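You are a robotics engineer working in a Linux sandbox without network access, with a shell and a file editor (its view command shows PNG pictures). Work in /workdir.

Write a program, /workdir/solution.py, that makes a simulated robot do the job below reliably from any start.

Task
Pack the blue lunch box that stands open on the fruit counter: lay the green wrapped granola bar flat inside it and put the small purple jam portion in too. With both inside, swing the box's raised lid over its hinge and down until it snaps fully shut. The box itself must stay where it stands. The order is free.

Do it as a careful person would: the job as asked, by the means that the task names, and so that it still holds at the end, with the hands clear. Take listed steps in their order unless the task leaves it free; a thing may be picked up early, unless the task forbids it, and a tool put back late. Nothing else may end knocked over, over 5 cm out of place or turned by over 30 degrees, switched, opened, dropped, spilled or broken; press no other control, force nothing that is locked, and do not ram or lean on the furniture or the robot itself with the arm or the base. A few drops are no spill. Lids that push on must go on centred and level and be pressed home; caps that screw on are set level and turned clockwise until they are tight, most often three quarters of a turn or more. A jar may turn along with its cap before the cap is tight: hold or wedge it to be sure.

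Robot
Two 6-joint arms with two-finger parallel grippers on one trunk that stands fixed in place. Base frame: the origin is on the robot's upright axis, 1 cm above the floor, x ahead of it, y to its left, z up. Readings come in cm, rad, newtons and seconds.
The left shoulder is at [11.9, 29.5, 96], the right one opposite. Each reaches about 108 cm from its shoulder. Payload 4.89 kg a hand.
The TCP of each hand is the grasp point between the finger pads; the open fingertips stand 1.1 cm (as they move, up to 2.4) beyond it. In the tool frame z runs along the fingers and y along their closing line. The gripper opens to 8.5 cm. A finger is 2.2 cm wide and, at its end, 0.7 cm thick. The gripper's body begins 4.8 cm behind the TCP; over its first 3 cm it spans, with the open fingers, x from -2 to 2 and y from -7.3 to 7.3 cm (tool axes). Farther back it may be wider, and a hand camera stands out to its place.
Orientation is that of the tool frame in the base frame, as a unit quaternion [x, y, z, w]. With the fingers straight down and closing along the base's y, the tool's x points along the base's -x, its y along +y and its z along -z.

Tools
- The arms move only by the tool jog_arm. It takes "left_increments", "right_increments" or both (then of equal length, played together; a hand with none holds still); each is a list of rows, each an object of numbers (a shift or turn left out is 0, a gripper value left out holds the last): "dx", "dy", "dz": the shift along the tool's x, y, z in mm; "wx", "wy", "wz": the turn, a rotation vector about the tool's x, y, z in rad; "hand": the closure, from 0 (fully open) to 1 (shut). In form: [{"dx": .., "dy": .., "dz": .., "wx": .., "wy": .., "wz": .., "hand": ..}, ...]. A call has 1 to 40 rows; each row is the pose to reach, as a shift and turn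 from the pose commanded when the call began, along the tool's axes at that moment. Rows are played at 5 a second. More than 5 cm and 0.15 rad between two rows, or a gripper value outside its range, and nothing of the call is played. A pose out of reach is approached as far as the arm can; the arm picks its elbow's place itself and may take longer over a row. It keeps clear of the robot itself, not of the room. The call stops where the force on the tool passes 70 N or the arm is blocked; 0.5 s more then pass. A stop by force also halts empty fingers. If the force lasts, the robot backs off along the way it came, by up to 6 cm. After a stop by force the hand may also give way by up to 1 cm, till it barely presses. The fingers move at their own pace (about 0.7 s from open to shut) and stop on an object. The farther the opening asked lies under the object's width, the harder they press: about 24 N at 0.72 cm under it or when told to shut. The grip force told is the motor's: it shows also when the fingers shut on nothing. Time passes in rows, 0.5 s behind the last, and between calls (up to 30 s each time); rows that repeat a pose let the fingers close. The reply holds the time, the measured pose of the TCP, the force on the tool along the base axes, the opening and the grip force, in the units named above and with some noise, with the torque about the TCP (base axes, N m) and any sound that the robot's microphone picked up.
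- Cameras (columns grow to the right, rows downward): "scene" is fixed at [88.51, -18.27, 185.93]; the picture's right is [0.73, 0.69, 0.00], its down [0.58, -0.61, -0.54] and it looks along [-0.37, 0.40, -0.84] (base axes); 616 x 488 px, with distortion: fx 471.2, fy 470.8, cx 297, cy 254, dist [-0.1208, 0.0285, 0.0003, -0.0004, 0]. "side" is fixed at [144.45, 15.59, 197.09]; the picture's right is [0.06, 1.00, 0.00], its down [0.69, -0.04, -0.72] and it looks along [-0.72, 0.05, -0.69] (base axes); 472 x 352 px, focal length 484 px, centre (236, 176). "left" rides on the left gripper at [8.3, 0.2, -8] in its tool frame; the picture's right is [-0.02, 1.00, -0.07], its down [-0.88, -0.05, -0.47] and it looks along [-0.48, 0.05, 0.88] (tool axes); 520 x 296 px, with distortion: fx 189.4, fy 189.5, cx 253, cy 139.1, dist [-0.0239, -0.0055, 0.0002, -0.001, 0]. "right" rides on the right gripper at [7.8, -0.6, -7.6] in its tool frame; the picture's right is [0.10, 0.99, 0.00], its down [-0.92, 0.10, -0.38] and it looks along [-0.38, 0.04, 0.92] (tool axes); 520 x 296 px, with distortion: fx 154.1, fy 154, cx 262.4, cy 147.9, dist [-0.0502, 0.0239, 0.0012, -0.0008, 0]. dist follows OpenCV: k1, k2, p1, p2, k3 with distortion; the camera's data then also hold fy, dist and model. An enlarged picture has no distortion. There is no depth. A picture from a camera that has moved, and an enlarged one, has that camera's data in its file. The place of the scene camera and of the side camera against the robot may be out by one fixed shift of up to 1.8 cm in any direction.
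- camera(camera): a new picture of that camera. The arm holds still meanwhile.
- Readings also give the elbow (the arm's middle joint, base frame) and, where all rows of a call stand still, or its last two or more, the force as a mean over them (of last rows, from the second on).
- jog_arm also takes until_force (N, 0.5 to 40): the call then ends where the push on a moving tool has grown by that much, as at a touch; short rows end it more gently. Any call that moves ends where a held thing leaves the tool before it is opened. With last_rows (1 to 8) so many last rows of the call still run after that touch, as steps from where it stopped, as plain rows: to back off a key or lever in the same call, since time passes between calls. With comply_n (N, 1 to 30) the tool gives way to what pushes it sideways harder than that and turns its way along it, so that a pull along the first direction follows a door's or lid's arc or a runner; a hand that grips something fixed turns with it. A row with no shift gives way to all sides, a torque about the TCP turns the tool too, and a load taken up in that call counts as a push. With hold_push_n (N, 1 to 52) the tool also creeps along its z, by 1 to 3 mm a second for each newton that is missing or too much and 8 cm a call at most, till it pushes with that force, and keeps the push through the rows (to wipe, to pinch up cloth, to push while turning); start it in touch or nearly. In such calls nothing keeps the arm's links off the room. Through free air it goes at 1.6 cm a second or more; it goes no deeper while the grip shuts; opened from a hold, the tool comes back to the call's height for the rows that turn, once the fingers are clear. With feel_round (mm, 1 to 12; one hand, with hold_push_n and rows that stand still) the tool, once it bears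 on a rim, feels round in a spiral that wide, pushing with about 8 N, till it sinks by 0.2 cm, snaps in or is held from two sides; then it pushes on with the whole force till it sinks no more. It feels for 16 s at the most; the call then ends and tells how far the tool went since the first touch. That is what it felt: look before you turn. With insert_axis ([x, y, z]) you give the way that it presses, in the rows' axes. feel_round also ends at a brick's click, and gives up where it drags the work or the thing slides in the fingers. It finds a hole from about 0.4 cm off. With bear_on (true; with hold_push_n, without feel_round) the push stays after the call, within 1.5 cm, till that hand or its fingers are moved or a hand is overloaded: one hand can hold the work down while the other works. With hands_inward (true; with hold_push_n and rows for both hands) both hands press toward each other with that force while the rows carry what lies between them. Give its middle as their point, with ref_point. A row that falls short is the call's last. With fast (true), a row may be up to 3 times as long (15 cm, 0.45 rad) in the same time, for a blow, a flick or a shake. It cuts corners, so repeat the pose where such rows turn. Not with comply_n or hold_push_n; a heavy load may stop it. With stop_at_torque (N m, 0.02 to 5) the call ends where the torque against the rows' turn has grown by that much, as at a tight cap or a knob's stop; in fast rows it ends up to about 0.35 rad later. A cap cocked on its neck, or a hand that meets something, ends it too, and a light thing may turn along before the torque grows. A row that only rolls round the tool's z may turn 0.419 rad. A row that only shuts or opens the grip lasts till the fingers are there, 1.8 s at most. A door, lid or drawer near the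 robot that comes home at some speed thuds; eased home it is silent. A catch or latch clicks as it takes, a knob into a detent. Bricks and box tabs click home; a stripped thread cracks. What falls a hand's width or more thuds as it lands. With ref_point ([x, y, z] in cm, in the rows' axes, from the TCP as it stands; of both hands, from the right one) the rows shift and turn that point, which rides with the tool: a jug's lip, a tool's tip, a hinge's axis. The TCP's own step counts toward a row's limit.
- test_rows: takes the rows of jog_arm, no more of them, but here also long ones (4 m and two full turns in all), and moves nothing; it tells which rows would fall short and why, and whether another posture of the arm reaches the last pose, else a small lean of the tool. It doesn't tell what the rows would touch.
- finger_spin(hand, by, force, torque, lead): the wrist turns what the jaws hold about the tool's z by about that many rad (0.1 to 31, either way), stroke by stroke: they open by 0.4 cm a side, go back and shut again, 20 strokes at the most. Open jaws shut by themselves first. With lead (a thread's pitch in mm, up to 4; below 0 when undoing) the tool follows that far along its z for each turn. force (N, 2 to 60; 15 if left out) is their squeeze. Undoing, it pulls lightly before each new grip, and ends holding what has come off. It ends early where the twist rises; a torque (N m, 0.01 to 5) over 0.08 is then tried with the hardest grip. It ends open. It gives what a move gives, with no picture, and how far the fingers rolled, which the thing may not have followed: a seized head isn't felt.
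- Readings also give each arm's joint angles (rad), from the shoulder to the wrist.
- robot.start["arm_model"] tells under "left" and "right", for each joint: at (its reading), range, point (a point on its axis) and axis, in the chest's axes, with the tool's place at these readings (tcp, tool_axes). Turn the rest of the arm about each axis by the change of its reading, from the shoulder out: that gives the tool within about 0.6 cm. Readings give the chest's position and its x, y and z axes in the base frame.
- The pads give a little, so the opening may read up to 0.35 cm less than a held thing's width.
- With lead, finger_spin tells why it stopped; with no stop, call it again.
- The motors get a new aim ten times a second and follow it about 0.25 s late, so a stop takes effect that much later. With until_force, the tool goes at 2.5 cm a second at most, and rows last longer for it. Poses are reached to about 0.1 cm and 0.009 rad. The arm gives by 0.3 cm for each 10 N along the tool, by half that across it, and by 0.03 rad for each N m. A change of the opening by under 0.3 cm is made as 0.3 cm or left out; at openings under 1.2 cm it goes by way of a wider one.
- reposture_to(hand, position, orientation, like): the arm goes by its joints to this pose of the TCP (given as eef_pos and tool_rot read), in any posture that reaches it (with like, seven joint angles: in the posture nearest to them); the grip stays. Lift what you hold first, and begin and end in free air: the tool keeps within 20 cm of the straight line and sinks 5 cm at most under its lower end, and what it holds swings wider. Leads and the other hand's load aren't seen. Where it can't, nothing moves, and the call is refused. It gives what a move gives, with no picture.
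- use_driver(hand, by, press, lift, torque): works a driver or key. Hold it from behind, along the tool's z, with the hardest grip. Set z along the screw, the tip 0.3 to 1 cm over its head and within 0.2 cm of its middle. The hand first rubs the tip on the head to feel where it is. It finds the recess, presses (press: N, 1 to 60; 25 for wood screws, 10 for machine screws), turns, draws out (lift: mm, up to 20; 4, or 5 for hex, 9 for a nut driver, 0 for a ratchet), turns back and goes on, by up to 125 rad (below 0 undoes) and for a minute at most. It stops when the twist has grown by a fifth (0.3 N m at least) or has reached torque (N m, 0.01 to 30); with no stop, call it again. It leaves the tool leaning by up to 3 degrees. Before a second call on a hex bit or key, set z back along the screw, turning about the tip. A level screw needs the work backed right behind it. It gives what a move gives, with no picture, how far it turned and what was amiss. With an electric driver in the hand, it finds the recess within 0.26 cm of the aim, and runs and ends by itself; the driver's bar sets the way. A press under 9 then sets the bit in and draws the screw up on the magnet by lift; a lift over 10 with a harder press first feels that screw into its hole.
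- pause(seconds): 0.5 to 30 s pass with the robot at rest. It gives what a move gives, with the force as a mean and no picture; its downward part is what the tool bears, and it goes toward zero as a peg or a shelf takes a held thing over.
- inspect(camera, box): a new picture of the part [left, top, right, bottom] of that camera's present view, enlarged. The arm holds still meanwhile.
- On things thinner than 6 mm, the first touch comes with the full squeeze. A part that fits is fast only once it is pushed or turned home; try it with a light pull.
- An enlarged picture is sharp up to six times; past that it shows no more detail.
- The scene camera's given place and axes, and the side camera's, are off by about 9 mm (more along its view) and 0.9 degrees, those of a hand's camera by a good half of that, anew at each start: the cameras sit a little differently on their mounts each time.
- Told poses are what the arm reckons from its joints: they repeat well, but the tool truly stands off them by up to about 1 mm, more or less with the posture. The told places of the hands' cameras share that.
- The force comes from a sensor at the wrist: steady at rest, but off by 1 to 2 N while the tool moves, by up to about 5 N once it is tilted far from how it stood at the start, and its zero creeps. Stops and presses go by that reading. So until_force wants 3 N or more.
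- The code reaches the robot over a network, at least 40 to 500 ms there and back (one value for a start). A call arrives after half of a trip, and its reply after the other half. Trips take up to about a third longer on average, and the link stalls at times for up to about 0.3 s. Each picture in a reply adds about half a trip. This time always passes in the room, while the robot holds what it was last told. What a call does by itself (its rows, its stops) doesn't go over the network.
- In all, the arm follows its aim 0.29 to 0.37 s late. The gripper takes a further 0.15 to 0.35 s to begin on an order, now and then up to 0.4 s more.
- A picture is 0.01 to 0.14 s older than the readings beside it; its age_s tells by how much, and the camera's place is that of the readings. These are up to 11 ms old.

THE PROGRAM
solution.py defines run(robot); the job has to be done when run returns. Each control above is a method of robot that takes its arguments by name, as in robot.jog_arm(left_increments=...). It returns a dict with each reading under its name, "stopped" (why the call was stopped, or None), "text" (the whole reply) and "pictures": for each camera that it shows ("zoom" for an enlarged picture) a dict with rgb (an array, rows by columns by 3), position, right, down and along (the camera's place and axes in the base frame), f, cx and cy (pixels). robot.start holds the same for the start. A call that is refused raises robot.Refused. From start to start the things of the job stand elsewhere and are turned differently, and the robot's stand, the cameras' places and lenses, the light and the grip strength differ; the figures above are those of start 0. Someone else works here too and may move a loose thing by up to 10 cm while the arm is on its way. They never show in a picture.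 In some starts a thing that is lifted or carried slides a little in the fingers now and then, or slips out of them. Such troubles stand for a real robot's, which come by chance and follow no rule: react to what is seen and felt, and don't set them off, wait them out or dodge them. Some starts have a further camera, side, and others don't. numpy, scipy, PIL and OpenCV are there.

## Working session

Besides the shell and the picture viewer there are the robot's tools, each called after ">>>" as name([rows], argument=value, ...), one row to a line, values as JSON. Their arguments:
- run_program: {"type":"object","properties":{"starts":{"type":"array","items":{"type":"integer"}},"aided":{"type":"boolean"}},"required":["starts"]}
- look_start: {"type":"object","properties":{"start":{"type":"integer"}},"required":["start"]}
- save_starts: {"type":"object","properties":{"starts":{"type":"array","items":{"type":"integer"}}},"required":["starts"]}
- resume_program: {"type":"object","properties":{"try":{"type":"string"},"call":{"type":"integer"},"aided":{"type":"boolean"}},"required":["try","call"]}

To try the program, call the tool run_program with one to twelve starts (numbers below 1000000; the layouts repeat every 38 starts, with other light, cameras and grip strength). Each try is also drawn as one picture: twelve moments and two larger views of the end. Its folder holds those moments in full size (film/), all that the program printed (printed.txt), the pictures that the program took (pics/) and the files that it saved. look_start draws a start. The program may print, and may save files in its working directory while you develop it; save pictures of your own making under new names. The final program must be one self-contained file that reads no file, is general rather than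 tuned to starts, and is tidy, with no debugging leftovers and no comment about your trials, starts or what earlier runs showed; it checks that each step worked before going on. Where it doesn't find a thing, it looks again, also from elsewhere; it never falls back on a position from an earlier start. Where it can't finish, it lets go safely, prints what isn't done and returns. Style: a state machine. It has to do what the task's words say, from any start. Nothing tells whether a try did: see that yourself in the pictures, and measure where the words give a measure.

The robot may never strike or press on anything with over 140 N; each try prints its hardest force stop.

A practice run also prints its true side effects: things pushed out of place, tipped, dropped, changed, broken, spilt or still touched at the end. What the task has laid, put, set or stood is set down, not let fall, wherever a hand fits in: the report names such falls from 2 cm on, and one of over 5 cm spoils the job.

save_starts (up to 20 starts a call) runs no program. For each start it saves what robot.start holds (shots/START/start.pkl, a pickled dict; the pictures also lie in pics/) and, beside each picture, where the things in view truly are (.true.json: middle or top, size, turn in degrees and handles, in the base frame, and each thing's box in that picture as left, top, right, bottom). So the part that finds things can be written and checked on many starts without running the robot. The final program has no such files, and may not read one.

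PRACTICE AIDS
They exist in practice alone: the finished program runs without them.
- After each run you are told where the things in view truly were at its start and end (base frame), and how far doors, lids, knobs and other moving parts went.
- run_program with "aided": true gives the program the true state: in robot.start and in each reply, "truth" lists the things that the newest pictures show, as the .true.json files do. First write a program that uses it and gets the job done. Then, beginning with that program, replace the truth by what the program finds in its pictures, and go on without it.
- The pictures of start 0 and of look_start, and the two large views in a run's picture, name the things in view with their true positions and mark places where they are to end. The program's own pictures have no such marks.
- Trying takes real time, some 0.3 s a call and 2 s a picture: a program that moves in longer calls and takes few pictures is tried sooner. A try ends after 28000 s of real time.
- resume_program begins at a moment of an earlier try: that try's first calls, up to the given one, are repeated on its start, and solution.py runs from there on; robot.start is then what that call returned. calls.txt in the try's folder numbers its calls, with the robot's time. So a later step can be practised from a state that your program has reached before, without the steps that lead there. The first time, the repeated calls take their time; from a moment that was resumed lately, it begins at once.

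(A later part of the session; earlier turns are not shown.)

```bash
cd /workdir; cat src/3_arm.py src/4_plan.py
```

```text
# -------------------------------------------------------------------------------------- arms

def tip_length(opening):
    """How far the fingertips stand beyond the TCP; their linkage swings on an arc."""
    return np.sqrt(5.75 ** 2 - (opening / 2 - 0.57) ** 2) - 3.33


def finger_balls(opening):
    """Balls (x, y, z, radius) that fill the fingers, in the tool's frame."""
    y, z = opening / 2, tip_length(opening)
    quarter = np.array([[0.7, y + 0.4, z - 0.4, 0.42], [0.7, y + 0.45, z - 1.3, 0.47],
                        [0.4, y + 0.75, z - 2.2, 0.75], [0.4, y + 0.75, z - 3.3, 0.75],
                        [0.7, y + 1.7, z - 5.2, 1.4], [0.6, y / 2 + 4.0, z / 2 - 6.4, 1.3],
                        [0.3, 5.6, -6.4 - 0.28 * opening, 1.5]])
    return np.concatenate([quarter * [i, j, 1, 1] for i in (1, -1) for j in (1, -1)])


class Arm:
    """One arm: its readings, kinematics, camera and moves.

    Routes are laid out in six coordinates: the TCP, the level part of the tool's z, and the
    wrist's roll. Straight lines in these never cross the stop of the last joint.
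    """

    def __init__(self, link, name):
        self.link, self.name = link, name
        start = link.robot.start
        model = start["arm_model"][name]
        joints = np.array(model["point"]) + start["chest position"]
        across = np.array(model["axis"][1])
        self.base = joints[0]
        self.wrist_aside, self.forearm_aside = (joints[[5, 4]] - self.base) @ across
        self.upper_arm = norm(np.cross(joints[3] - joints[1], across))
        self.forearm = norm(np.cross(joints[4] - joints[3], across))
        self.wrist_length = abs((joints[6] - joints[4]) @ model["axis"][5])
        self.hand_length = abs(np.subtract(model["tcp"], model["point"][5]) @ model["axis"][6])
        self.roll_limit = np.abs(model["range"][6]).min() - 0.12
        self.lens = start["pictures"][name]
        self.mount = np.linalg.inv(self.tool) @ View(self.lens).told
        self.mount_error = np.eye(4)
        self.rest = shift([36, np.clip(self.base[1], -30, 40), self.base[2] + 28])
        self.rest = self.rest @ pointing_down(0.0)
        self.load = None  # the held item, with its pose in the tool's frame

    @property
    def tool(self):
        axes = Rotation.from_quat(self.link.readings[f"{self.name}_tool_rot"]).as_matrix()
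        return pose_from(self.link.readings[f"{self.name}_eef_pos"], *axes.T)

    @property
    def opening(self):
        return self.link.readings[f"{self.name}_grip_width"]

    @property
    def squeeze(self):
        return self.link.readings[f"{self.name}_grasp_force"]

    @property
    def lost_load(self):
        return self.load is not None and self.squeeze < 2

    def _wrist(self, position, along):
        """The wrist's point, the normal of the arm's plane and the wrist's middle axis."""
        wrist = position - along * self.hand_length
        x, y, _ = np.moveaxis(wrist - self.base, -1, 0)
        pan = np.arctan2(y, x) - np.arcsin(np.clip(self.wrist_aside / np.hypot(x, y), -1, 1))
        across = np.stack([-np.sin(pan), np.cos(pan), np.zeros_like(pan)], -1)
        return wrist, across, unit(np.cross(along, across))

    def to_coords(self, tools):
        facing, along = -tools[..., :3, 0], tools[..., :3, 2]
        _, _, ahead = self._wrist(origin(tools), along)
        roll = np.arctan2((facing * np.cross(along, ahead)).sum(-1), (facing * ahead).sum(-1))
        return np.concatenate([origin(tools), along[..., :2], roll[..., None]], -1)

    def to_tools(self, coords):
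        position, lean, roll = coords[..., :3], coords[..., 3:5], coords[..., 5:]
        drop = np.sqrt(np.maximum(1 - norm(lean) ** 2, 0.05))
        along = unit(np.concatenate([lean, -drop[..., None]], -1))
        _, _, ahead = self._wrist(position, along)
        facing = ahead * np.cos(roll) + np.cross(along, ahead) * np.sin(roll)
        return pose_from(position, -facing, np.cross(facing, along), along)

    def way_length(self, start, tools):
        ends = np.broadcast_arrays(self.to_coords(start), self.to_coords(tools))
        return leg_lengths(np.stack(ends, -2))[..., 0]

    def posture(self, tools):
        """For poses of the tool: the cost of reaching them, and points along wrist and forearm."""
        wrist, across, ahead = self._wrist(origin(tools), tools[..., :3, 2])
        knuckle = wrist - ahead * self.wrist_length
        end = knuckle + across * (self.forearm_aside - self.wrist_aside)
        span = end - self.base - across * self.forearm_aside
        length = norm(span)
        back = (self.forearm ** 2 - self.upper_arm ** 2 + length ** 2) / (2 * length)
        rise = np.sqrt(np.maximum(self.forearm ** 2 - back ** 2, 0))
        forearm = np.cross(unit(span), across) * rise[..., None] - unit(span) * back[..., None]
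        points = [wrist, (wrist + knuckle) / 2, knuckle, (knuckle + end) / 2]
        points += [knuckle - 3.8 * ahead, end + 3.8 * unit(end - knuckle)]  # the joints' caps
        points += [end + share * forearm for share in np.linspace(0, 0.5, 5)]
        spare = self.upper_arm + self.forearm - length
        roll = np.abs(self.to_coords(tools)[..., 5])
        excess = np.maximum(0.8 - spare, roll - self.roll_limit)
        cost = 0.5 * np.clip(1 - spare / 4, 0, 1) ** 2 + IMPOSSIBLE * (excess > 0) * (1 + excess)
        return cost, np.stack(points, -2)

    def hand_balls(self, opening, load=None):
        """Balls that fill the hand, its camera and its load, in the tool's frame."""
        camera = origin(self.mount @ self.mount_error @ shift(-1.2 * Z))
        body = [[0, 0, -9, 3.6], [0, 0, -12.5, 4.1], [0, 0, -16.5, 4.2], [0, 0, -20.5, 4.2],
                [-4.3, 0, -12.3, 2.1], [5.4, 0, -11.2, 1.3], [*camera, 2.2]]
        balls = np.r_[finger_balls(opening), body]
        if load:
            held = load.balls()
            balls = np.r_[balls, np.c_[to_world(load.pose, held[:, :3]), held[:, 3]]]
        return balls

    def look(self):
        """A picture by the hand's camera, with about the same field whatever its lens."""
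        extent = np.array(self.lens["rgb"].shape[1::-1])
        centre = np.array([self.lens["cx"], self.lens["cy"]])
        half = extent / 2 * self.lens["f"] / 200
        window = np.r_[np.maximum(centre - half, 0), np.minimum(centre + half, extent)]
        picture = self.link.picture(self.name, window)
        balls = finger_balls(self.opening)
        return View(picture, self, np.c_[to_world(self.tool, balls[:, :3]), balls[:, 3]])

    def follow(self, tools, step, opening=None, until_force=None):
        """Move through the poses, by step cm a row. Returns why it stopped early, or None."""
        corners = self.to_coords(np.array([self.tool, *tools]))
        path = self.to_tools(resample(corners[None], 400)[0])
        effort = np.maximum(norm(np.diff(origin(path), axis=0)) / step,
                            angle_between(path[1:], path[:-1]) / min(0.13, 0.06 * step + 0.02))
        effort = np.r_[0, np.cumsum(effort)]
        rows = np.arange(int(effort[-1]) + 3)
        pace = np.minimum(np.minimum(rows + 1, len(rows) - rows) / 3, 1)
        index = np.searchsorted(effort, effort[-1] * np.cumsum(pace) / pace.sum())
        path = path[np.r_[index[:-1], -1, -1]]
        for first in range(0, len(path), 40):
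            moves = np.linalg.inv(self.tool) @ path[first:first + 40]
            stopped = self._jog(moves, opening, until_force)
            if stopped:
                return stopped
        if step > 1.5 and self.misses(tools[-1]) > 0.15:
            self._jog(np.eye(4)[None])  # a fast move has to settle before the pose is read
        return None

    def misses(self, goal):
        return norm(origin(self.tool) - origin(goal)) + 10 * angle_between(self.tool, goal)

    def rise(self, height, step=1.2, until_force=None):
        return self.follow([shift(height * Z) @ self.tool], step, until_force=until_force)

    def set_opening(self, opening):
        self._jog(np.tile(np.eye(4), (4, 1, 1)), opening)

    def _jog(self, moves, opening=None, until_force=None):
        numbers = np.c_[10 * origin(moves), Rotation.from_matrix(moves[:, :3, :3]).as_rotvec()]
        rows = [dict(zip(("dx", "dy", "dz", "wx", "wy", "wz"), row)) for row in numbers.tolist()]
        if opening is not None:
            rows[0]["hand"] = float(np.clip(1 - opening / OPEN, 0, 1))
        options = {"until_force": until_force} if until_force else {}
        return self.link.call("jog_arm", **{f"{self.name}_increments": rows}, **options)["stopped"]


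class Link:
    """The line to the robot; it keeps the newest readings and counts the clicks heard."""

    def __init__(self, robot):
        self.robot, self.readings, self.clicks = robot, dict(robot.start), 0

    def call(self, control, **arguments):
        try:
            reply = getattr(self.robot, control)(**arguments)
        except self.robot.Refused as refusal:
            raise Setback(f"{control} was refused: {refusal}") from refusal
        self.readings.update(reply)
        self.clicks += any(line.startswith("heard") and "click" in line
                           for line in reply["text"].splitlines())
        return reply

    def picture(self, camera, window):
        reply = self.call("inspect", camera=camera, box=[int(side) for side in window])
        return reply["pictures"]["zoom"]

    def fixed_views(self):
        pictures = self.robot.start["pictures"]
        return [View(self.picture(camera, [0, 0, *pictures[camera]["rgb"].shape[1::-1]]))
                for camera in ("scene", "side") if camera in pictures]


def leg_lengths(corners):
    """The lengths of the legs of routes, with turns counted as the way that the hand sweeps."""
    return norm(np.diff(corners, axis=-2) * [1, 1, 1, 20, 20, 8]) + 1e-6


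def resample(routes, count):
    """Evenly spaced points along each of the routes, which are given by their corners."""
    lengths = leg_lengths(routes)
    marks = np.linspace(0, 1, count) * lengths.sum(1, keepdims=True)
    starts = np.cumsum(lengths, 1) - lengths
    shares = np.clip((marks[:, :, None] - starts[:, None]) / lengths[:, None], 0, 1)
    return routes[:, :1] + shares @ np.diff(routes, axis=1)


# ---------------------------------------------------------------------------------- planning

def lean_cost(tools):
    return 6 * (1 + tools[..., 2, 2])


def fingertips_at(point):
    """Poses of the tool in which the lowest edge of the shut fingers is at the point."""
    yaw, lean = grid(YAWS, LEANS)
    tips = point + np.outer(FINGER_HALF * np.abs(np.sin(lean)), Z)
    return shift(tips) @ pointing_down(yaw, lean) @ shift(-tip_length(0.0) * Z)


@dataclass(eq=False)
class Grip:
    """A way to take an item: by which arm, how wide, and the item's pose in the tool's frame."""
    arm: Arm
    opening: float
    hold: np.ndarray
    tool: np.ndarray


def holds_for(item):
    """Poses that the item may have in the hand, each with a cost."""
    ways = [(lean, 0.0, 0.0) for lean in LEANS]
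    if not item.is_round:
        ways += [(lean, along, 0.0) for lean in LEANS for along in (-3.6, -2.0, 2.0, 3.6)]
        ways += [(lean, 0.0, bank) for lean in LEANS[:3] for bank in (-0.13, 0.13)]
    for lean, along, bank in ways:
        _, width, height = item.size
        tip_z = 0.15 - height / 2 + FINGER_HALF * abs(np.sin(lean)) + abs(bank) * width / 2
        contact_z = 0.3 * height if item.is_round else 0.0
        back = tip_length(width) - (contact_z - tip_z) / np.cos(lean)
        tool = (shift([along, 0, contact_z]) @ turn(X, bank) @ pointing_down(0.0, lean)
                @ shift(-back * Z))
        yield np.linalg.inv(tool), lean_cost(tool) + 0.3 * along ** 2 + 25 * abs(bank)


def same_poses(poses, any_way_round):
    """For each pose of an item, those in which it looks the same."""
    return poses[..., None, :, :] @ turn(Z, YAWS if any_way_round else YAWS[::12])


def level_across(item):
    """The item's pose as the closing fingers will leave it: with its y level."""
    if item.any_way_round:
        return shift(origin(item.pose))
    along = unit(item.pose[:3, 2] * [1, 1, 0]) if item.is_round else item.pose[:3, 0]
    across = unit(np.cross(Z, along))
    return pose_from(origin(item.pose), along, across, np.cross(along, across))


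def cheapest(choices):
    """The cost, arm and option of the best of all; each choice is (costs, arm, options)."""
    costs, arm, options = min(choices, key=lambda choice: choice[0].min())
    return costs.min(), arm, options[costs.argmin()]


class World:
    """What is known of the scene, and the choices that follow from it."""

    def __init__(self, arms, room, box):
        self.arms, self.room, self.box = arms, room, box
        self.items = {item.name: item for item in (BAR, JAM)}
        self.bad_tools = []
        self.random = np.random.default_rng(0)
        room.cut(box.rim_distance(room.cells) < 2.5)
        room.cut(box.distance(room.cells + 14 * Z) < 9, height=8)

    def note(self, item):
        """Take in where an item was seen; one that lies nearly level is taken to rest."""
        support = self.support(item)
        if item.tilt < 0.2 and abs(item.foot - support) < 0.7:
            item = item.resting(support)
        self.items[item.name] = item
        self.room.cut(item.distance(self.room.cells) < 1.5)
        return item

    def forget(self, item):
        self.items[item.name] = replace(item, pose=None)

    def support(self, item):
        inside = self.box.rim_distance(origin(item.pose)) < 0
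        return self.box.floor if inside else self.room.level

    def is_packed(self, item):
        if item.pose is None or self.box.rim_distance(item.hulls()[0]).max() > 0.1:
            return False
        if item.is_round:
            return item.hulls()[0][:, 2].max() < self.box.floor + 4.8
        return item.tilt < 0.1 and item.foot < self.box.floor + 0.5

    def things(self, but=None):
        return [self.box] + [item for item in self.items.values()
                             if item.pose is not None and not (but and item.name == but.name)]

    def risk(self, arm, tools, opening, things, load=None, margin=0.9):
        """The cost of each pose of the tool, by reach and by nearness to everything around."""
        cost, links = arm.posture(tools)
        balls = arm.hand_balls(opening, load)
        centres, radii = to_world(tools, balls[:, :3]), balls[:, 3]
        bulky = radii > 1
        for thing in things:
            cost = cost + crowding(thing.distance(centres) - radii, margin + bulky).sum(-1)
            cost = cost + 3 * crowding(thing.distance(links) - LINK_RADIUS, 2.0).sum(-1)
        headroom = centres[..., bulky, 2] - radii[bulky] - self.room.level
        cost = cost + crowding(headroom, 1.5).sum(-1)
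        cost = cost + 2 * crowding(self.room.distance(centres) - radii, 2.0 + bulky).max(-1)
        cost = cost + 2 * crowding(self.room.distance(links) - LINK_RADIUS, 3.0).max(-1)
        other = next(other for other in self.arms if other is not arm)
        apart = norm((centres - origin(other.rest))[..., :2]) - radii - 11
        return cost + crowding(apart, 4.0).max(-1)

    def visit_risk(self, arm, tools, opening, things, load=None):
        """The cost of coming straight down to each pose, and of having failed there before."""
        cost = sum(weight * self.risk(arm, shift(height * Z) @ tools, opening, things, load)
                   for height, weight in ((0, 1.0), (HOVER / 2, 0.5), (HOVER, 1.0)))
        for bad in self.bad_tools:
            near = norm(origin(tools) - origin(bad)) < 1.5
            cost = cost + 4 * (near & (angle_between(tools, bad) < 0.15))
        return cost

    def clashes(self, arm, tools, opening, things):
        """For each pose of the tool, whether the hand would run into one of the things."""
        balls = arm.hand_balls(opening)
        centres = to_world(tools, balls[:, :3])
        return np.any([(thing.distance(centres + height * Z) < balls[:, 3] + 0.1).any(-1)
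                       for thing in things for height in (0, 0.5, 2, 4)], 0)

    def route(self, arm, goal, opening):
        """Poses that lead to the goal, and the worst risk on the way.

        A load is kept low and well over the counter, so that little happens if it falls.
        """
        ends = arm.to_coords(np.array([arm.tool, goal]))
        things = self.things(but=arm.load)

        def judge(vias):
            routes = np.stack(np.broadcast_arrays(ends[0], vias[:, 0], vias[:, 1], ends[1]), 1)
            tools = arm.to_tools(resample(routes, 36))
            risk = self.risk(arm, tools, opening, things, arm.load, 0.7 if arm.load else 1.4)
            toll = 0.01 + risk
            if arm.load:
                held = origin(tools @ arm.load.pose)
                toll += 0.004 * np.maximum(held[..., 2] - self.room.level - 4, 0) ** 2
                toll += 0.1 * crowding(self.room.depth(held), 12.0)
            tips = tools[..., 2, 3] - self.room.level - tip_length(opening)
            toll += crowding(tips - 1, 2.0)
            length = leg_lengths(routes).sum(1)
            return toll.mean(1) * length + risk.max(1), risk.max(1)

        best = ends[0] + np.outer([1 / 3, 2 / 3], ends[1] - ends[0])
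        span = leg_lengths(ends)[0]
        _, worst = judge(best[None])
        if worst[0] > 0.02 or (arm.load and span > 10):
            spread = np.array([9, 9, 7, 0.12, 0.12, 0.6]) * np.clip(span / 30, 0.3, 1.2)
            elite = np.array([vias + [-back, 0, up, 0, 0, 0] for vias in (best, ends)
                              for back, up in ((0, 0), (0, 6), (4, 16), (12, 22), (20, 5))])
            for shrink in 0.72 ** np.arange(8):
                noise = self.random.normal(size=(70, 2, 6)) + self.random.normal(size=(70, 1, 6))
                vias = np.r_[elite, np.tile(elite, (7, 1, 1)) + 0.7 * noise * spread * shrink]
                cost, worst = judge(vias)
                order = np.argsort(cost)[:10]
                elite, worst = vias[order], worst[order]
            best = elite[0]
        return arm.to_tools(resample(np.array([[ends[0], *best, ends[1]]]), 100)[0]), worst[0]

    def viewpoint(self, target, distance, earlier=()):
        """An arm and a pose of it from which its camera sees the target, apart from earlier."""
        yaw, lean, right, down = grid(YAWS[::2], [-0.25, 0, 0.25, 0.5], [-0.3, 0, 0.3],
                                      [-0.25, 0.05])
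        sight = unit(np.c_[right, down, np.ones_like(down)]) * distance
        around = target + np.array([[0, 0, 0], [2.5, 0, 0], [-2.5, 0, 0], [0, 2.5, 0],
                                    [0, -2.5, 0]])
        choices = []
        for arm in self.arms:
            tools = shift(target) @ pointing_down(yaw, lean) @ shift(-to_world(arm.mount, sight))
            eyes = origin(tools @ arm.mount)
            cost = self.risk(arm, tools, OPEN, self.things(), margin=2.0)
            cost += 2 * (1 - unit(eyes - target)[:, 2])
            lines = around + np.multiply.outer(np.linspace(0.1, 1, 24), eyes[:, None] - around)
            cost += (self.box.distance(lines).min(0) < 0.4).sum(-1)
            cost += 0.012 * arm.way_length(arm.tool, tools)
            for view in earlier:
                cost += 0.6 * np.maximum(0.4 * distance - norm(eyes - origin(view.pose)), 0)
            choices.append((cost, arm, tools))
        cost, arm, tool = cheapest(choices)
        return (arm, tool) if cost < 15 else None

    def box_places(self, item):
        """Poses for the item on the box's floor, with costs; the bar leaves room for the jam."""
        half = self.box.FLOOR_HALF * self.box.scale
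        play = np.maximum(half - item.size[:2] / 2, 0.1)
        x, y, yaw = grid(np.linspace(-play[0], play[0], 21 if item.is_round else 7),
                         np.linspace(-play[1], play[1], 15),
                         [0.0] if item.is_round else np.radians(np.arange(-18, 19, 6)))
        middles = np.c_[x, y, np.full_like(x, Box.FLOOR_Z + item.size[2] / 2)]
        poses = self.box.pose @ shift(middles) @ turn(Z, yaw)
        balls = item.balls()
        fingers = finger_balls(item.size[1] + RELEASE_PLAY)
        fingers[:, :3] = to_local(next(holds_for(item))[0], fingers[:, :3])

        def tightness(poses, balls):
            return sum(crowding(thing.distance(to_world(poses, balls[:, :3])) - balls[:, 3], 1.5)
                       for thing in self.things(but=item)).max(-1)

        cost = 2 * tightness(poses, balls)
        jam = self.items[JAM.name]
        if not item.is_round and not self.is_packed(jam):
            radius = jam.size[0] / 2
            spots = grid(np.linspace(-1, 1, 9) * (half[0] - radius - 1.7),
                         np.linspace(-half[1], half[1], 45), [Box.FLOOR_Z + 0.8])
            spots = to_world(self.box.pose, np.stack(spots, -1))
            walls = self.box.distance(spots)
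            spare = [np.minimum(walls, replace(item, pose=pose).distance(spots)).max() - radius
                     for pose in poses]
            cost += 6 * crowding(np.array(spare), 1.2)
        rank = cost + 2 * tightness(same_poses(poses, item.is_round), fingers).min(-1)
        best = np.argsort(rank + self.random.uniform(0, 0.03, len(rank)))
        best = best[:14 if item.is_round else 48]
        return poses[best], cost[best]

    def relay_places(self, item, arm, hold):
        """Poses on the open counter from which this arm can take the item so, with costs."""
        spots = self.room.spots(np.arange(9.0, 28, 3), 3.0) + item.size[2] / 2 * Z
        free = np.min([thing.distance(spots) for thing in [self.room, *self.things(but=item)]], 0)
        cost = 4 * crowding(free - item.size[0] / 2, 6.0) + crowding(self.room.depth(spots), 16.0)
        reach = np.max([norm(spots - each.base) for each in self.arms], 0)
        best = np.argsort(cost + 0.03 * reach)[:14]
        yaws = YAWS[:1] if item.is_round else YAWS[:12:2]
        poses = (shift(spots[best])[:, None] @ turn(Z, yaws)).reshape(-1, 4, 4)
        tools = same_poses(poses, item.is_round) @ np.linalg.inv(hold)
        taking = self.visit_risk(arm, tools, item.size[1] + GRIP_PLAY, self.things(but=item))
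        return poses, np.repeat(cost[best], len(yaws)) + taking.min(-1)

    def best_place(self, arm, load, places, start=None):
        """The cost and the tool's pose of the best of the places for a held item."""
        poses, costs = places
        tools = same_poses(poses, load.is_round) @ np.linalg.inv(load.pose)
        cost = costs[:, None] + self.visit_risk(arm, tools, load.size[1] + RELEASE_PLAY,
                                                self.things(but=load), load)
        if start is not None:
            cost += 0.1 * np.sqrt(arm.way_length(start, tools))
        best = np.unravel_index(cost.argmin(), cost.shape)
        return cost[best], tools[best]

    def plan_transfer(self, item, may_relay):
        """A grip for the item and the places to take it to: in the box, or else on the way.

        Returns (None, None) if the fingers fit around it nowhere.
        """
        things = self.things(but=item)
        cramped = min(thing.distance(origin(item.pose)) for thing in things) < item.size[1] / 2 + 3
        opening = item.size[1] + (RELEASE_PLAY if cramped else GRIP_PLAY)
        places = self.box_places(item)
        grips, endings = [], []
        for arm, (hold, awkward) in itertools.product(self.arms, holds_for(item)):
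            tools = same_poses(level_across(item), item.any_way_round) @ np.linalg.inv(hold)
            cost = awkward + self.visit_risk(arm, tools, opening, things)
            cost += IMPOSSIBLE * self.clashes(arm, tools, opening, things)
            cost += 0.08 * np.abs(arm.to_coords(tools)[:, 5])
            grips.append((cost.min(), Grip(arm, opening, hold, tools[cost.argmin()])))
            endings.append((self.best_place(arm, replace(item, pose=hold), places)[0], awkward))
        taking, (placing, awkward) = np.array([cost for cost, _ in grips]), np.array(endings).T
        if taking.min() >= IMPOSSIBLE:
            return None, None
        total = taking + placing
        last = np.argmin(placing + awkward)
        detour = placing[last] + awkward[last] + 1.5
        if may_relay and total.min() > taking.min() + detour:
            stops = self.relay_places(item, grips[last][1].arm, grips[last][1].hold)
            relay = np.full(len(grips), np.inf)
            for i in np.argsort(taking)[:6]:
                load = replace(item, pose=grips[i][1].hold)
                relay[i] = taking[i] + detour + self.best_place(grips[i][1].arm, load, stops)[0]
            if relay.min() < total.min():
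                total, places = relay, stops
        if total.min() >= IMPOSSIBLE:
            raise Failure(f"the {item.name} can't be brought to the box within the arms' reach")
        return grips[total.argmin()][1], places

    def plan_push(self, item):
        """An arm, where its shut fingers come down beside the item, and the way they push it."""
        things, balls = self.things(but=item), item.balls()
        yaw, length = grid(YAWS[::2] if item.is_round else YAWS[::6], [5.0, 10.0])
        directions = turn(Z, heading(level_across(item)) + yaw)[:, :3, 0]
        run_up = np.hypot(item.size[0] * np.cos(yaw), item.size[1] * np.sin(yaw)) / 2 + 2.0
        foot = np.array([*origin(item.pose)[:2], self.support(item)])
        choices = []
        for direction, far, gap, angle in zip(directions, length, run_up, yaw):
            track = to_world(shift(np.outer([0.3, 0.6, 1], far * direction)) @ item.pose,
                             balls[:, :3])
            toll = sum(crowding(thing.distance(track) - balls[:, 3], 2.0).max(-1) @ [2, 2, 6]
                       for thing in [self.room, *things])
            toll += 0.1 * far + 20 * crowding(self.room.depth(foot + far * direction), 8.0)
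            if item.is_round and not item.any_way_round:
                toll += 3 * (1 + np.cos(angle))  # a push on its foil sets it upright
            way = (far + gap) * direction
            tools = fingertips_at(foot - gap * direction)
            for arm in self.arms:
                cost = toll + lean_cost(tools)
                for poses in (tools, shift(way / 2) @ tools, shift(way) @ tools):
                    cost += self.visit_risk(arm, poses, 0.0, things)
                    cost += IMPOSSIBLE * self.clashes(arm, poses, 0.0, things)
                choices.append((cost, arm, [(tool, way) for tool in tools]))
        cost, arm, (tool, way) = cheapest(choices)
        if cost >= IMPOSSIBLE:
            raise Failure(f"the fingers can't get at the {item.name}")
        return arm, tool, way

    def plan_swing(self):
        """An arm and poses in which its shut fingers get behind the lid and sweep it over.

        They come in over the lid's top edge or around one of its ends.
        """
        box = self.box
        along, back = box.pose[:3, 0], box.pose[:3, 1]
        stages = [replace(box, lid=angle) for angle in np.linspace(box.lid, 0.22, 10)]
        tips = [stage.push_point + back * FINGER_HALF * np.sin(stage.lid) for stage in stages]
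        behind = tips[0] + 3.5 * (back * np.sin(box.lid) + Z * max(np.cos(box.lid), 0))
        yaw, lean, aside, around = grid(YAWS, LEANS, [0.0, -6.0, 6.0], [False, True])
        hands = pointing_down(yaw, lean) @ shift(-tip_length(0.0) * Z)
        paths = shift(np.array([behind, behind] + tips)[:, None] + np.outer(aside, along)) @ hands
        paths[0] = shift(np.where(around[:, None], 1.5 * np.outer(aside, along), 7 * Z)) @ paths[0]
        lids = [box, box] + [replace(stage, lid=stage.lid - 0.21) for stage in stages]
        choices = []
        for arm in self.arms:
            rolls = arm.to_coords(paths)[..., 5]
            cost = lean_cost(hands) + 0.15 * np.abs(aside) + IMPOSSIBLE * (around & (aside == 0))
            cost += 3 * np.maximum(hands[:, :3, 2] @ back, 0)
            cost += 0.1 * np.abs(rolls[0] - arm.to_coords(arm.tool)[5])
            cost += IMPOSSIBLE * (np.ptp(rolls, axis=0) > np.pi)
            cost += sum(self.risk(arm, tools, 0.0, [lid]) for lid, tools in zip(lids, paths))
            choices.append((cost, arm, paths.swapaxes(0, 1)))
        cost, arm, path = cheapest(choices)
        if cost >= IMPOSSIBLE:
            raise Failure("the back of the lid is out of reach")
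        return arm, path

    def plan_press(self):
        """An arm and the pose in which its shut fingers touch the shut lid near the catch."""
        tools = fingertips_at(replace(self.box, lid=0.0).push_point)
        cost, arm, tool = cheapest((3 * lean_cost(tools) + self.visit_risk(arm, tools, 0.0, [])
                                    + 0.012 * arm.way_length(arm.tool, tools), arm, tools)
                                   for arm in self.arms)
        if cost >= IMPOSSIBLE:
            raise Failure("the top of the lid is out of reach")
        return arm, tool
```

```bash
cd /workdir; cat src/5_machine.py
```

```text
# ----------------------------------------------------------------------------- state machine

# Where the hands look from at first: x, y, height over the shoulders, yaw and lean (degrees).
SURVEY = {"right": [(41, -40, 30, -5, 22), (46, -20, 30, -25, 20), (58, -10, 26, -60, 15),
                    (64, -5, 24, 0, 5), (58, -8, 24, 60, 10)],
          "left": [(46, 50, 30, 0, 20), (62, 42, 25, 10, 5), (66, 48, 25, -60, 10),
                   (64, 20, 25, 0, 5), (60, 10, 25, 60, 15)]}

# How far a fit may change a thing; see varied() of Box and Item.
BOX_FREE = np.array([5, 5, 0.5, 0.1, 0.3])
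BOX_MOVED = np.array([5, 5, 0.5, 0.001, 0.1])
ITEM_LYING = np.array([5, 5, 0.01, 0.001, 0.001, 0.6, 0.1])
ITEM_FREE = np.array([5, 5, 1.5, 0.2, 0.3, 0.6, 0.03])
ITEM_HELD = np.array([2, 0.1, 0.4, 0.02, 0.15, 0.03, 0.005])

MOST_STEPS, MOST_SETBACKS, MOST_GRIPS, MOST_RELAYS = 120, 12, 10, 3


class State(Enum):
    SURVEY = auto()
    CHOOSE = auto()
    LOCATE = auto()
    APPROACH = auto()
    PUSH_CLEAR = auto()
    GRIP = auto()
    CARRY = auto()
    SET_DOWN = auto()
    SWING_LID = auto()
    CHECK_LID = auto()
    PRESS_LID = auto()
    DONE = auto()


class Packer:
    """Each state is a method of the same name that does its step and returns the next state."""

    def __init__(self, robot):
        self.link = Link(robot)
        self.arms = [Arm(self.link, name) for name in SURVEY]
        self.world = None
        self.name = BAR.name
        self.grasp = self.places = None
        self.seat = None      # the held item's pose in the hand, as the camera last saw it
        self.doubted = None   # where the item should have shown between the fingers, but didn't
        self.grips = dict.fromkeys((BAR.name, JAM.name), 0)
        self.relays = dict(self.grips)
        self.setbacks = 0
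        self.lid_moved = self.lid_shut = False

    @property
    def item(self):
        return self.world.items[self.name]

    def run(self):
        state = State.SURVEY
        try:
            for _ in range(MOST_STEPS):
                if state is State.DONE:
                    break
                try:
                    state = getattr(self, state.name.lower())()
                except Setback as setback:
                    state = self.recover(setback)
        except Failure as failure:
            print(f"Stopping: {failure}.")
        self.withdraw()
        self.report()

    # States

    def survey(self):
        """Calibrate, map the counter and find the things."""
        views = []
        for arm in self.arms[::-1]:
            self.move(arm, [arm.rest], opening=OPEN)
        for arm in self.arms:
            for x, y, height, yaw, lean in SURVEY[arm.name]:
                place = shift([x, y, arm.base[2] + height + 2 * (self.setbacks % 3)])
                self.move(arm, [place @ pointing_down(*np.radians([yaw, lean]))])
                views.append(arm.look())
            self.move(arm, [arm.rest])
        level = calibrate(views, self.arms, self.arms[0].base[2] + np.arange(-9, 4, 1.5))
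        room = Room(views, level)
        box = spot_box(views, level)
        box, share = fit(box, views, BOX_FREE) if box else (None, 0.0)
        if share < 0.45:
            raise Setback("the lunch box wasn't found")
        self.world = World(self.arms, room, box)
        for item in (BAR, JAM):
            item = spot_item(item, views, room)
            if item:
                self.world.note(fit(item, views, ITEM_LYING)[0])
        return State.CHOOSE

    def choose(self):
        """Go on with the first item that isn't packed, or else with the lid."""
        for self.name, item in self.world.items.items():
            if not self.world.is_packed(item):
                if self.world.box.lid < 1.2:
                    raise Failure("the lid is down before the box is packed")
                return State.LOCATE if item.pose is None else State.APPROACH
        return State.SWING_LID

    def locate(self):
        """Find the item anew and see from two sides how it lies."""
        item, world = self.item, self.world
        world.forget(item)
        for target in self.search_points(item):
            views = self.look_at(target)
            guess = self.spot(item, views)
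            if not guess:
                continue
            for _ in range(1 if norm(origin(guess.pose) - target) < 5 else 2):
                views += self.look_at(origin(guess.pose), earlier=views)
            self.check_box(views)
            if self.measure(item, views):
                for other in world.things(but=item)[1:]:
                    if world.is_packed(other) and world.is_packed(self.item):
                        self.measure(other, views)
                return State.CHOOSE
        raise Failure(f"the {item.name} is nowhere to be seen on the counter")

    def approach(self):
        """Bring the open fingers over the item and make sure that it is still there."""
        item, world = self.item, self.world
        self.grasp, self.places = world.plan_transfer(item, self.relays[self.name] < MOST_RELAYS)
        if not self.grasp:
            return State.PUSH_CLEAR
        arm = self.grasp.arm
        self.travel(arm, shift(HOVER * Z) @ self.grasp.tool, self.grasp.opening)
        view = arm.look()
        seen, share = fit(item, [view], ITEM_LYING)
        moved = norm(origin(seen.pose) - origin(item.pose))
        if share < 0.7 or moved > 1.2 or abs(seen.size[0] / item.size[0] - 1) > 0.12:
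            guess = self.spot(item, [view]) or item
            if self.doubted is not None and norm(self.doubted - origin(guess.pose)) < 2:
                return State.GRIP
            self.doubted, world.items[self.name] = origin(item.pose), guess
            return State.LOCATE
        change = level_across(world.note(seen)) @ np.linalg.inv(level_across(item))
        if angle_between(change, np.eye(4)) > 0.1 or moved > 0.5:
            return State.APPROACH
        self.grasp.tool = change @ self.grasp.tool
        return State.GRIP

    def push_clear(self):
        """Push the item out into the open, where the fingers fit around it."""
        item = self.item
        self.count_attempt()
        arm, tool, way = self.world.plan_push(item)
        arm.set_opening(0.0)
        self.travel(arm, shift(HOVER * Z) @ tool)
        self.come_down(arm, tool, beyond=1.0)
        arm.rise(0.25 if item.tilt < 0.6 else 0.65 * item.size[1])
        arm.follow([shift(way) @ arm.tool], 0.5, until_force=TOUCH + 1)
        back = shift(-0.7 * unit(way)) @ arm.tool
        arm.follow([back, shift(HOVER * Z) @ back], 1.2)
        item.pose = shift(0.6 * way) @ item.pose
        return State.LOCATE

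    def grip(self):
        """Come down around the item till the fingertips touch, close gently and lift."""
        item, grasp, arm, box = self.item, self.grasp, self.grasp.arm, self.world.box
        self.count_attempt()
        rests = abs(item.foot - self.world.support(item)) < 0.05
        if self.come_down(arm, grasp.tool, beyond=1.3 if rests else 0.4):
            arm.rise(tip_length(item.size[1]) - tip_length(grasp.opening) + 0.17)
        asked = item.size[1] - (0.75 if item.is_round else 0.5)
        for tighter in (0.0, 0.3, 0.6, 0.9):
            arm.set_opening(asked - tighter)
            if arm.squeeze > 7:
                break
        if arm.squeeze > 3:
            arm.load = replace(item, pose=np.linalg.inv(arm.tool) @ grasp.tool @ grasp.hold)
            self.seat = self.see_load(arm)
            near_box = box.rim_distance(item.hulls()[0]).min() < 3
            arm.rise(box.entry_height + box.FLOOR_Z if near_box else 3.0, step=0.8)
        return State.CARRY if self.still_holds(arm) else State.LOCATE

    def carry(self):
        """Take the item up to the box, and see there how it sits in the fingers."""
        arm, box = self.grasp.arm, self.world.box
        self.travel(arm, shift(box.entry_height * Z) @ self.target(arm), halt_at_box=True)
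        if not self.still_holds(arm):
            return State.LOCATE
        view = arm.look()
        seat = self.see_load(arm, view)
        if seat is not None:
            slide = seat @ np.linalg.inv(arm.load.pose if self.seat is None else self.seat)
            arm.load.pose, self.seat = slide @ arm.load.pose, seat
        if not self.check_box([view]):
            self.places = self.world.box_places(arm.load)
        return State.SET_DOWN

    def set_down(self):
        """Bring the item over its place, lower it till it touches, let go and come up."""
        arm, box = self.grasp.arm, self.world.box
        target = self.target(arm)
        self.travel(arm, shift(box.entry_height * Z) @ target)
        if self.still_holds(arm):
            self.come_down(arm, target, beyond=1.5, leeway=1.1)
            self.release(arm)
            self.relays[self.name] += box.rim_distance(origin(self.item.pose)) > 0
        return State.LOCATE

    def swing_lid(self):
        """Push the lid over from behind and follow it down."""
        arm, path = self.world.plan_swing()
        arm.set_opening(0.0)
        self.travel(arm, path[0])
        self.lid_moved, self.link.clicks = True, 0
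        if arm.follow(path[1:], 0.5, until_force=12):
            arm.follow([shift(2 * (Z + self.world.box.pose[:3, 1])) @ arm.tool], 1.0)
        else:
            self.world.box = replace(self.world.box, lid=0.05)
            arm.rise(3.0)
        return State.CHECK_LID

    def check_lid(self):
        """See whether the lid lies on the box."""
        box = self.world.box
        target = origin(box.pose) + 9 * Z
        views = self.look_at(target, distance=24.0)
        views += self.look_at(target, distance=24.0, earlier=views)
        fits = [fit(replace(box, lid=lid), views, BOX_MOVED) for lid in (0.05, 0.6, 1.2, 1.8)]
        box, share = max(fits, key=lambda result: result[1] + 0.05 * (result[0].lid < 0.3))
        if share < 0.4:
            raise Setback("the lid's position doesn't show")
        self.world.box = box
        return State.PRESS_LID if box.lid < 0.3 else State.SWING_LID

    def press_lid(self):
        """Press harder and harder till the catch takes, and feel that the lid stays down."""
        arm, tool = self.world.plan_press()
        self.travel(arm, shift(HOVER * Z) @ tool, 0.0)
        ajar = self.lower(arm, tool, beyond=1.0)
        if ajar is None:
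            arm.rise(HOVER)
            raise Setback("the fingers didn't meet the lid")
        for force in (16, 28, 40, 40):
            arm.rise(-1.0 - 0.04 * force, step=0.12, until_force=force)
            self.move(arm, [shift(1.5 * Z) @ tool], step=0.6)
            gap = self.lower(arm, tool, beyond=1.0)
            if gap is not None and gap < 0.4 and (self.link.clicks or gap < ajar - 0.25):
                self.lid_shut = True
                break
        arm.rise(HOVER)
        if not self.lid_shut:
            raise Failure("the lid's catch doesn't take")
        return State.DONE

    # Looking

    def look_at(self, target, distance=21.0, earlier=()):
        """A list with one new view of the target, or with none if no hand gets a sight of it."""
        for scale in (1.0, 1.5, 2.0):
            choice = self.world.viewpoint(target, distance * scale, earlier)
            if choice:
                self.travel(*choice, OPEN)
                return [choice[0].look()]
        return []

    def search_points(self, item):
        """Where to look for an item, the likeliest places first."""
        room, box = self.world.room, self.world.box
        if item.pose is not None:
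            yield origin(item.resting(self.world.support(item)).pose)
        for arm in self.arms:
            self.park(arm)
        guess = spot_item(item, self.link.fixed_views(), room)
        if guess:
            yield origin(guess.pose)
        around = to_world(box.pose, np.array([[0, 0, 1], [0, 13, 1], [0, -12, 1], [15, 0, 1],
                                              [-15, 0, 1]]))
        yield from filter(room.on_counter, np.r_[around, room.spots([10.0, 27.0], 20.0) + Z])

    def spot(self, item, views):
        """A guess at the item, whichever side of it is up."""
        guess = spot_item(item, views, self.world.room)
        return guess or item.is_round and spot_upturned(item, views, self.world.room)

    def measure(self, item, views):
        """Fit an item to close views and note it; forget it if it doesn't fit."""
        room = self.world.room
        guesses = [item] if item.pose is not None else []
        guess = spot_item(item, views, room)
        if guess:
            tilts = [(0, -0.4), (0, 0.4), (0, -1.1), (0, 1.1), (-1.1, 0), (1.1, 0)]
            guesses += [guess] + [guess.varied(np.array([0, 0, 1.5, *tilt, 0, 0]))
                                  for tilt in tilts]
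        fits = [fit(guess, views, ITEM_FREE) for guess in guesses]
        seen, share = max(fits, key=lambda result: result[1] - 0.1 * result[0].tilt,
                          default=(item, 0.0))
        if share < 0.6 or not -1 < seen.foot - room.level < 8:
            seen = item.is_round and spot_upturned(item, views, room)
        if seen:
            self.world.note(seen)
        else:
            self.world.forget(item)
        return bool(seen)

    def see_load(self, arm, view=None):
        """The held item's pose in the tool's frame as the camera sees it, or None."""
        held = replace(arm.load, pose=arm.tool @ arm.load.pose)
        seen, share = fit(held, [view or arm.look()], ITEM_HELD)
        return np.linalg.inv(arm.tool) @ seen.pose if share > 0.6 else None

    def check_box(self, views):
        """Tell whether the box stands as it did; if not, take in where it is now."""
        world = self.world
        if sum(len(view.outline(world.box)) for view in views) < 50:
            return True
        if fit(world.box, views, 0.01 * BOX_MOVED)[1] > 0.4:
            return True
        guesses = [world.box, replace(world.box, lid=0.05),
                   spot_box(views + self.link.fixed_views(), world.room.level)]
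        box, share = max((fit(replace(guess, scale=world.box.scale), views, BOX_MOVED)
                          for guess in guesses if guess), key=lambda result: result[1])
        if share < 0.7:
            return True
        for item in world.things()[1:]:
            if world.is_packed(item):
                item.pose = box.pose @ np.linalg.inv(world.box.pose) @ item.pose
        world.box = box
        return False

    # Moving

    def move(self, arm, tools, step=4.0, opening=None, until_force=None):
        """A move through free air; where it meets something, the hand backs off."""
        start = origin(arm.tool)
        stopped = arm.follow(tools, step, opening, until_force)
        if arm.lost_load:
            return
        if stopped or arm.misses(tools[-1]) > 1.8:
            back = start - origin(arm.tool)
            arm.follow([shift(unit(back) * min(norm(back), 2.0) + Z) @ arm.tool], 1.0,
                       until_force=15)
            raise Setback(f"the {arm.name} arm didn't get through ({stopped or 'fell short'})")

    def travel(self, arm, goal, opening=None, halt_at_box=False):
        """Go to a pose around what is in the way, by feel where the way is narrow."""
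        for other in self.arms:
            if other is not arm and goal is not arm.rest:
                self.park(other)
        tools, risk = self.world.route(arm, goal, max(arm.opening, opening or 0.0))
        if halt_at_box:
            ends = to_world(tools @ arm.load.pose, arm.load.balls()[:, :3])
            clear = np.cumprod(self.world.box.rim_distance(ends).min(-1) > 2.5)
            tools = tools[:max(clear.sum(), 1)]
        step = 2.0 if arm.load or risk > 0.3 else 3.5
        self.move(arm, tools, step, opening, until_force=10 if risk > 1.5 else None)

    def park(self, arm):
        if norm(origin(arm.tool) - origin(arm.rest)) > 3:
            self.travel(arm, arm.rest)

    def lower(self, arm, goal, beyond):
        """Go down on the goal till a touch. Returns how far above the goal it came, or None."""
        height = arm.tool[2, 3] - goal[2, 3]
        stopped = None
        if height > 2:
            stopped = arm.follow([shift(height * Z) @ goal, shift(Z) @ goal], 0.5,
                                 until_force=TOUCH + 1)
        stopped = stopped or arm.follow([shift(-beyond * Z) @ goal], 0.15, until_force=TOUCH)
        return arm.tool[2, 3] - goal[2, 3] if stopped else None

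    def come_down(self, arm, goal, beyond, leeway=0.6):
        """Lower the hand and tell whether it touched; too early a touch is a setback."""
        height = arm.tool[2, 3] - goal[2, 3]
        early = self.lower(arm, goal, beyond)
        if early is not None and early > leeway and not arm.lost_load:
            self.world.bad_tools.append(goal)
            arm.rise(height - early)
            raise Setback(f"the {arm.name} hand met something on its way down")
        return early is not None

    def target(self, arm):
        """The tool's pose for setting down what it holds."""
        cost, tool = self.world.best_place(arm, arm.load, self.places, arm.tool)
        if cost >= IMPOSSIBLE:
            self.let_go(arm)
            raise Setback(f"the {self.name} can't be placed as it is held")
        return tool

    def still_holds(self, arm):
        """Tell whether the load is there; if it isn't, the hand comes clear."""
        if arm.load and not arm.lost_load:
            return True
        self.release(arm)
        return False

    def release(self, arm):
        """Open the fingers a little and bring them up over what they held."""
        if arm.lost_load:
            print(f"The {arm.load.name} slipped from the fingers.")
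        if arm.load:
            left = replace(arm.load, pose=arm.tool @ arm.load.pose)
            self.world.items[left.name] = left.resting(self.world.support(left))
            arm.load = None
        arm.set_opening(self.item.size[1] + RELEASE_PLAY)
        tips = origin(arm.tool @ shift(tip_length(arm.opening) * Z))[2]
        if tips < self.world.box.floor + HOVER:
            arm.rise(self.world.box.floor + HOVER + 0.3 - tips)

    def let_go(self, arm):
        """Set the load down on whatever is under it."""
        arm.rise(self.world.room.level - arm.tool[2, 3], step=0.3, until_force=TOUCH)
        self.release(arm)

    # Trouble and the end

    def count_attempt(self):
        self.doubted = None
        self.grips[self.name] += 1
        if self.grips[self.name] > MOST_GRIPS:
            raise Failure(f"the fingers get no lasting hold of the {self.name}")

    def recover(self, setback):
        """The state to go on from after a setback."""
        self.setbacks += 1
        if self.setbacks > (MOST_SETBACKS if self.world else 2):
            raise Failure(str(setback))
        print(f"Trying again: {setback}.")
        if not self.world:
            return State.SURVEY
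        if self.lid_moved:
            return State.CHECK_LID
        return State.CARRY if any(arm.load for arm in self.arms) else State.LOCATE

    def withdraw(self):
        """Leave nothing in the fingers and take both hands clear."""
        for arm in self.arms * 2 if self.world else []:
            try:
                if arm.load:
                    self.let_go(arm)
                self.park(arm)
            except Setback as setback:
                print(f"While withdrawing: {setback}.")

    def report(self):
        missing = [f"the {item.name} isn't in the box" for item in (BAR, JAM)
                   if not (self.world and self.world.is_packed(self.world.items[item.name]))]
        missing += [] if self.lid_shut else ["the lid isn't shut"]
        print(f"Not done: {'; '.join(missing)}." if missing else
              "Done: the bar and the jam are in the box, and its lid is snapped shut.")


def run(robot):
    Packer(robot).run()
```

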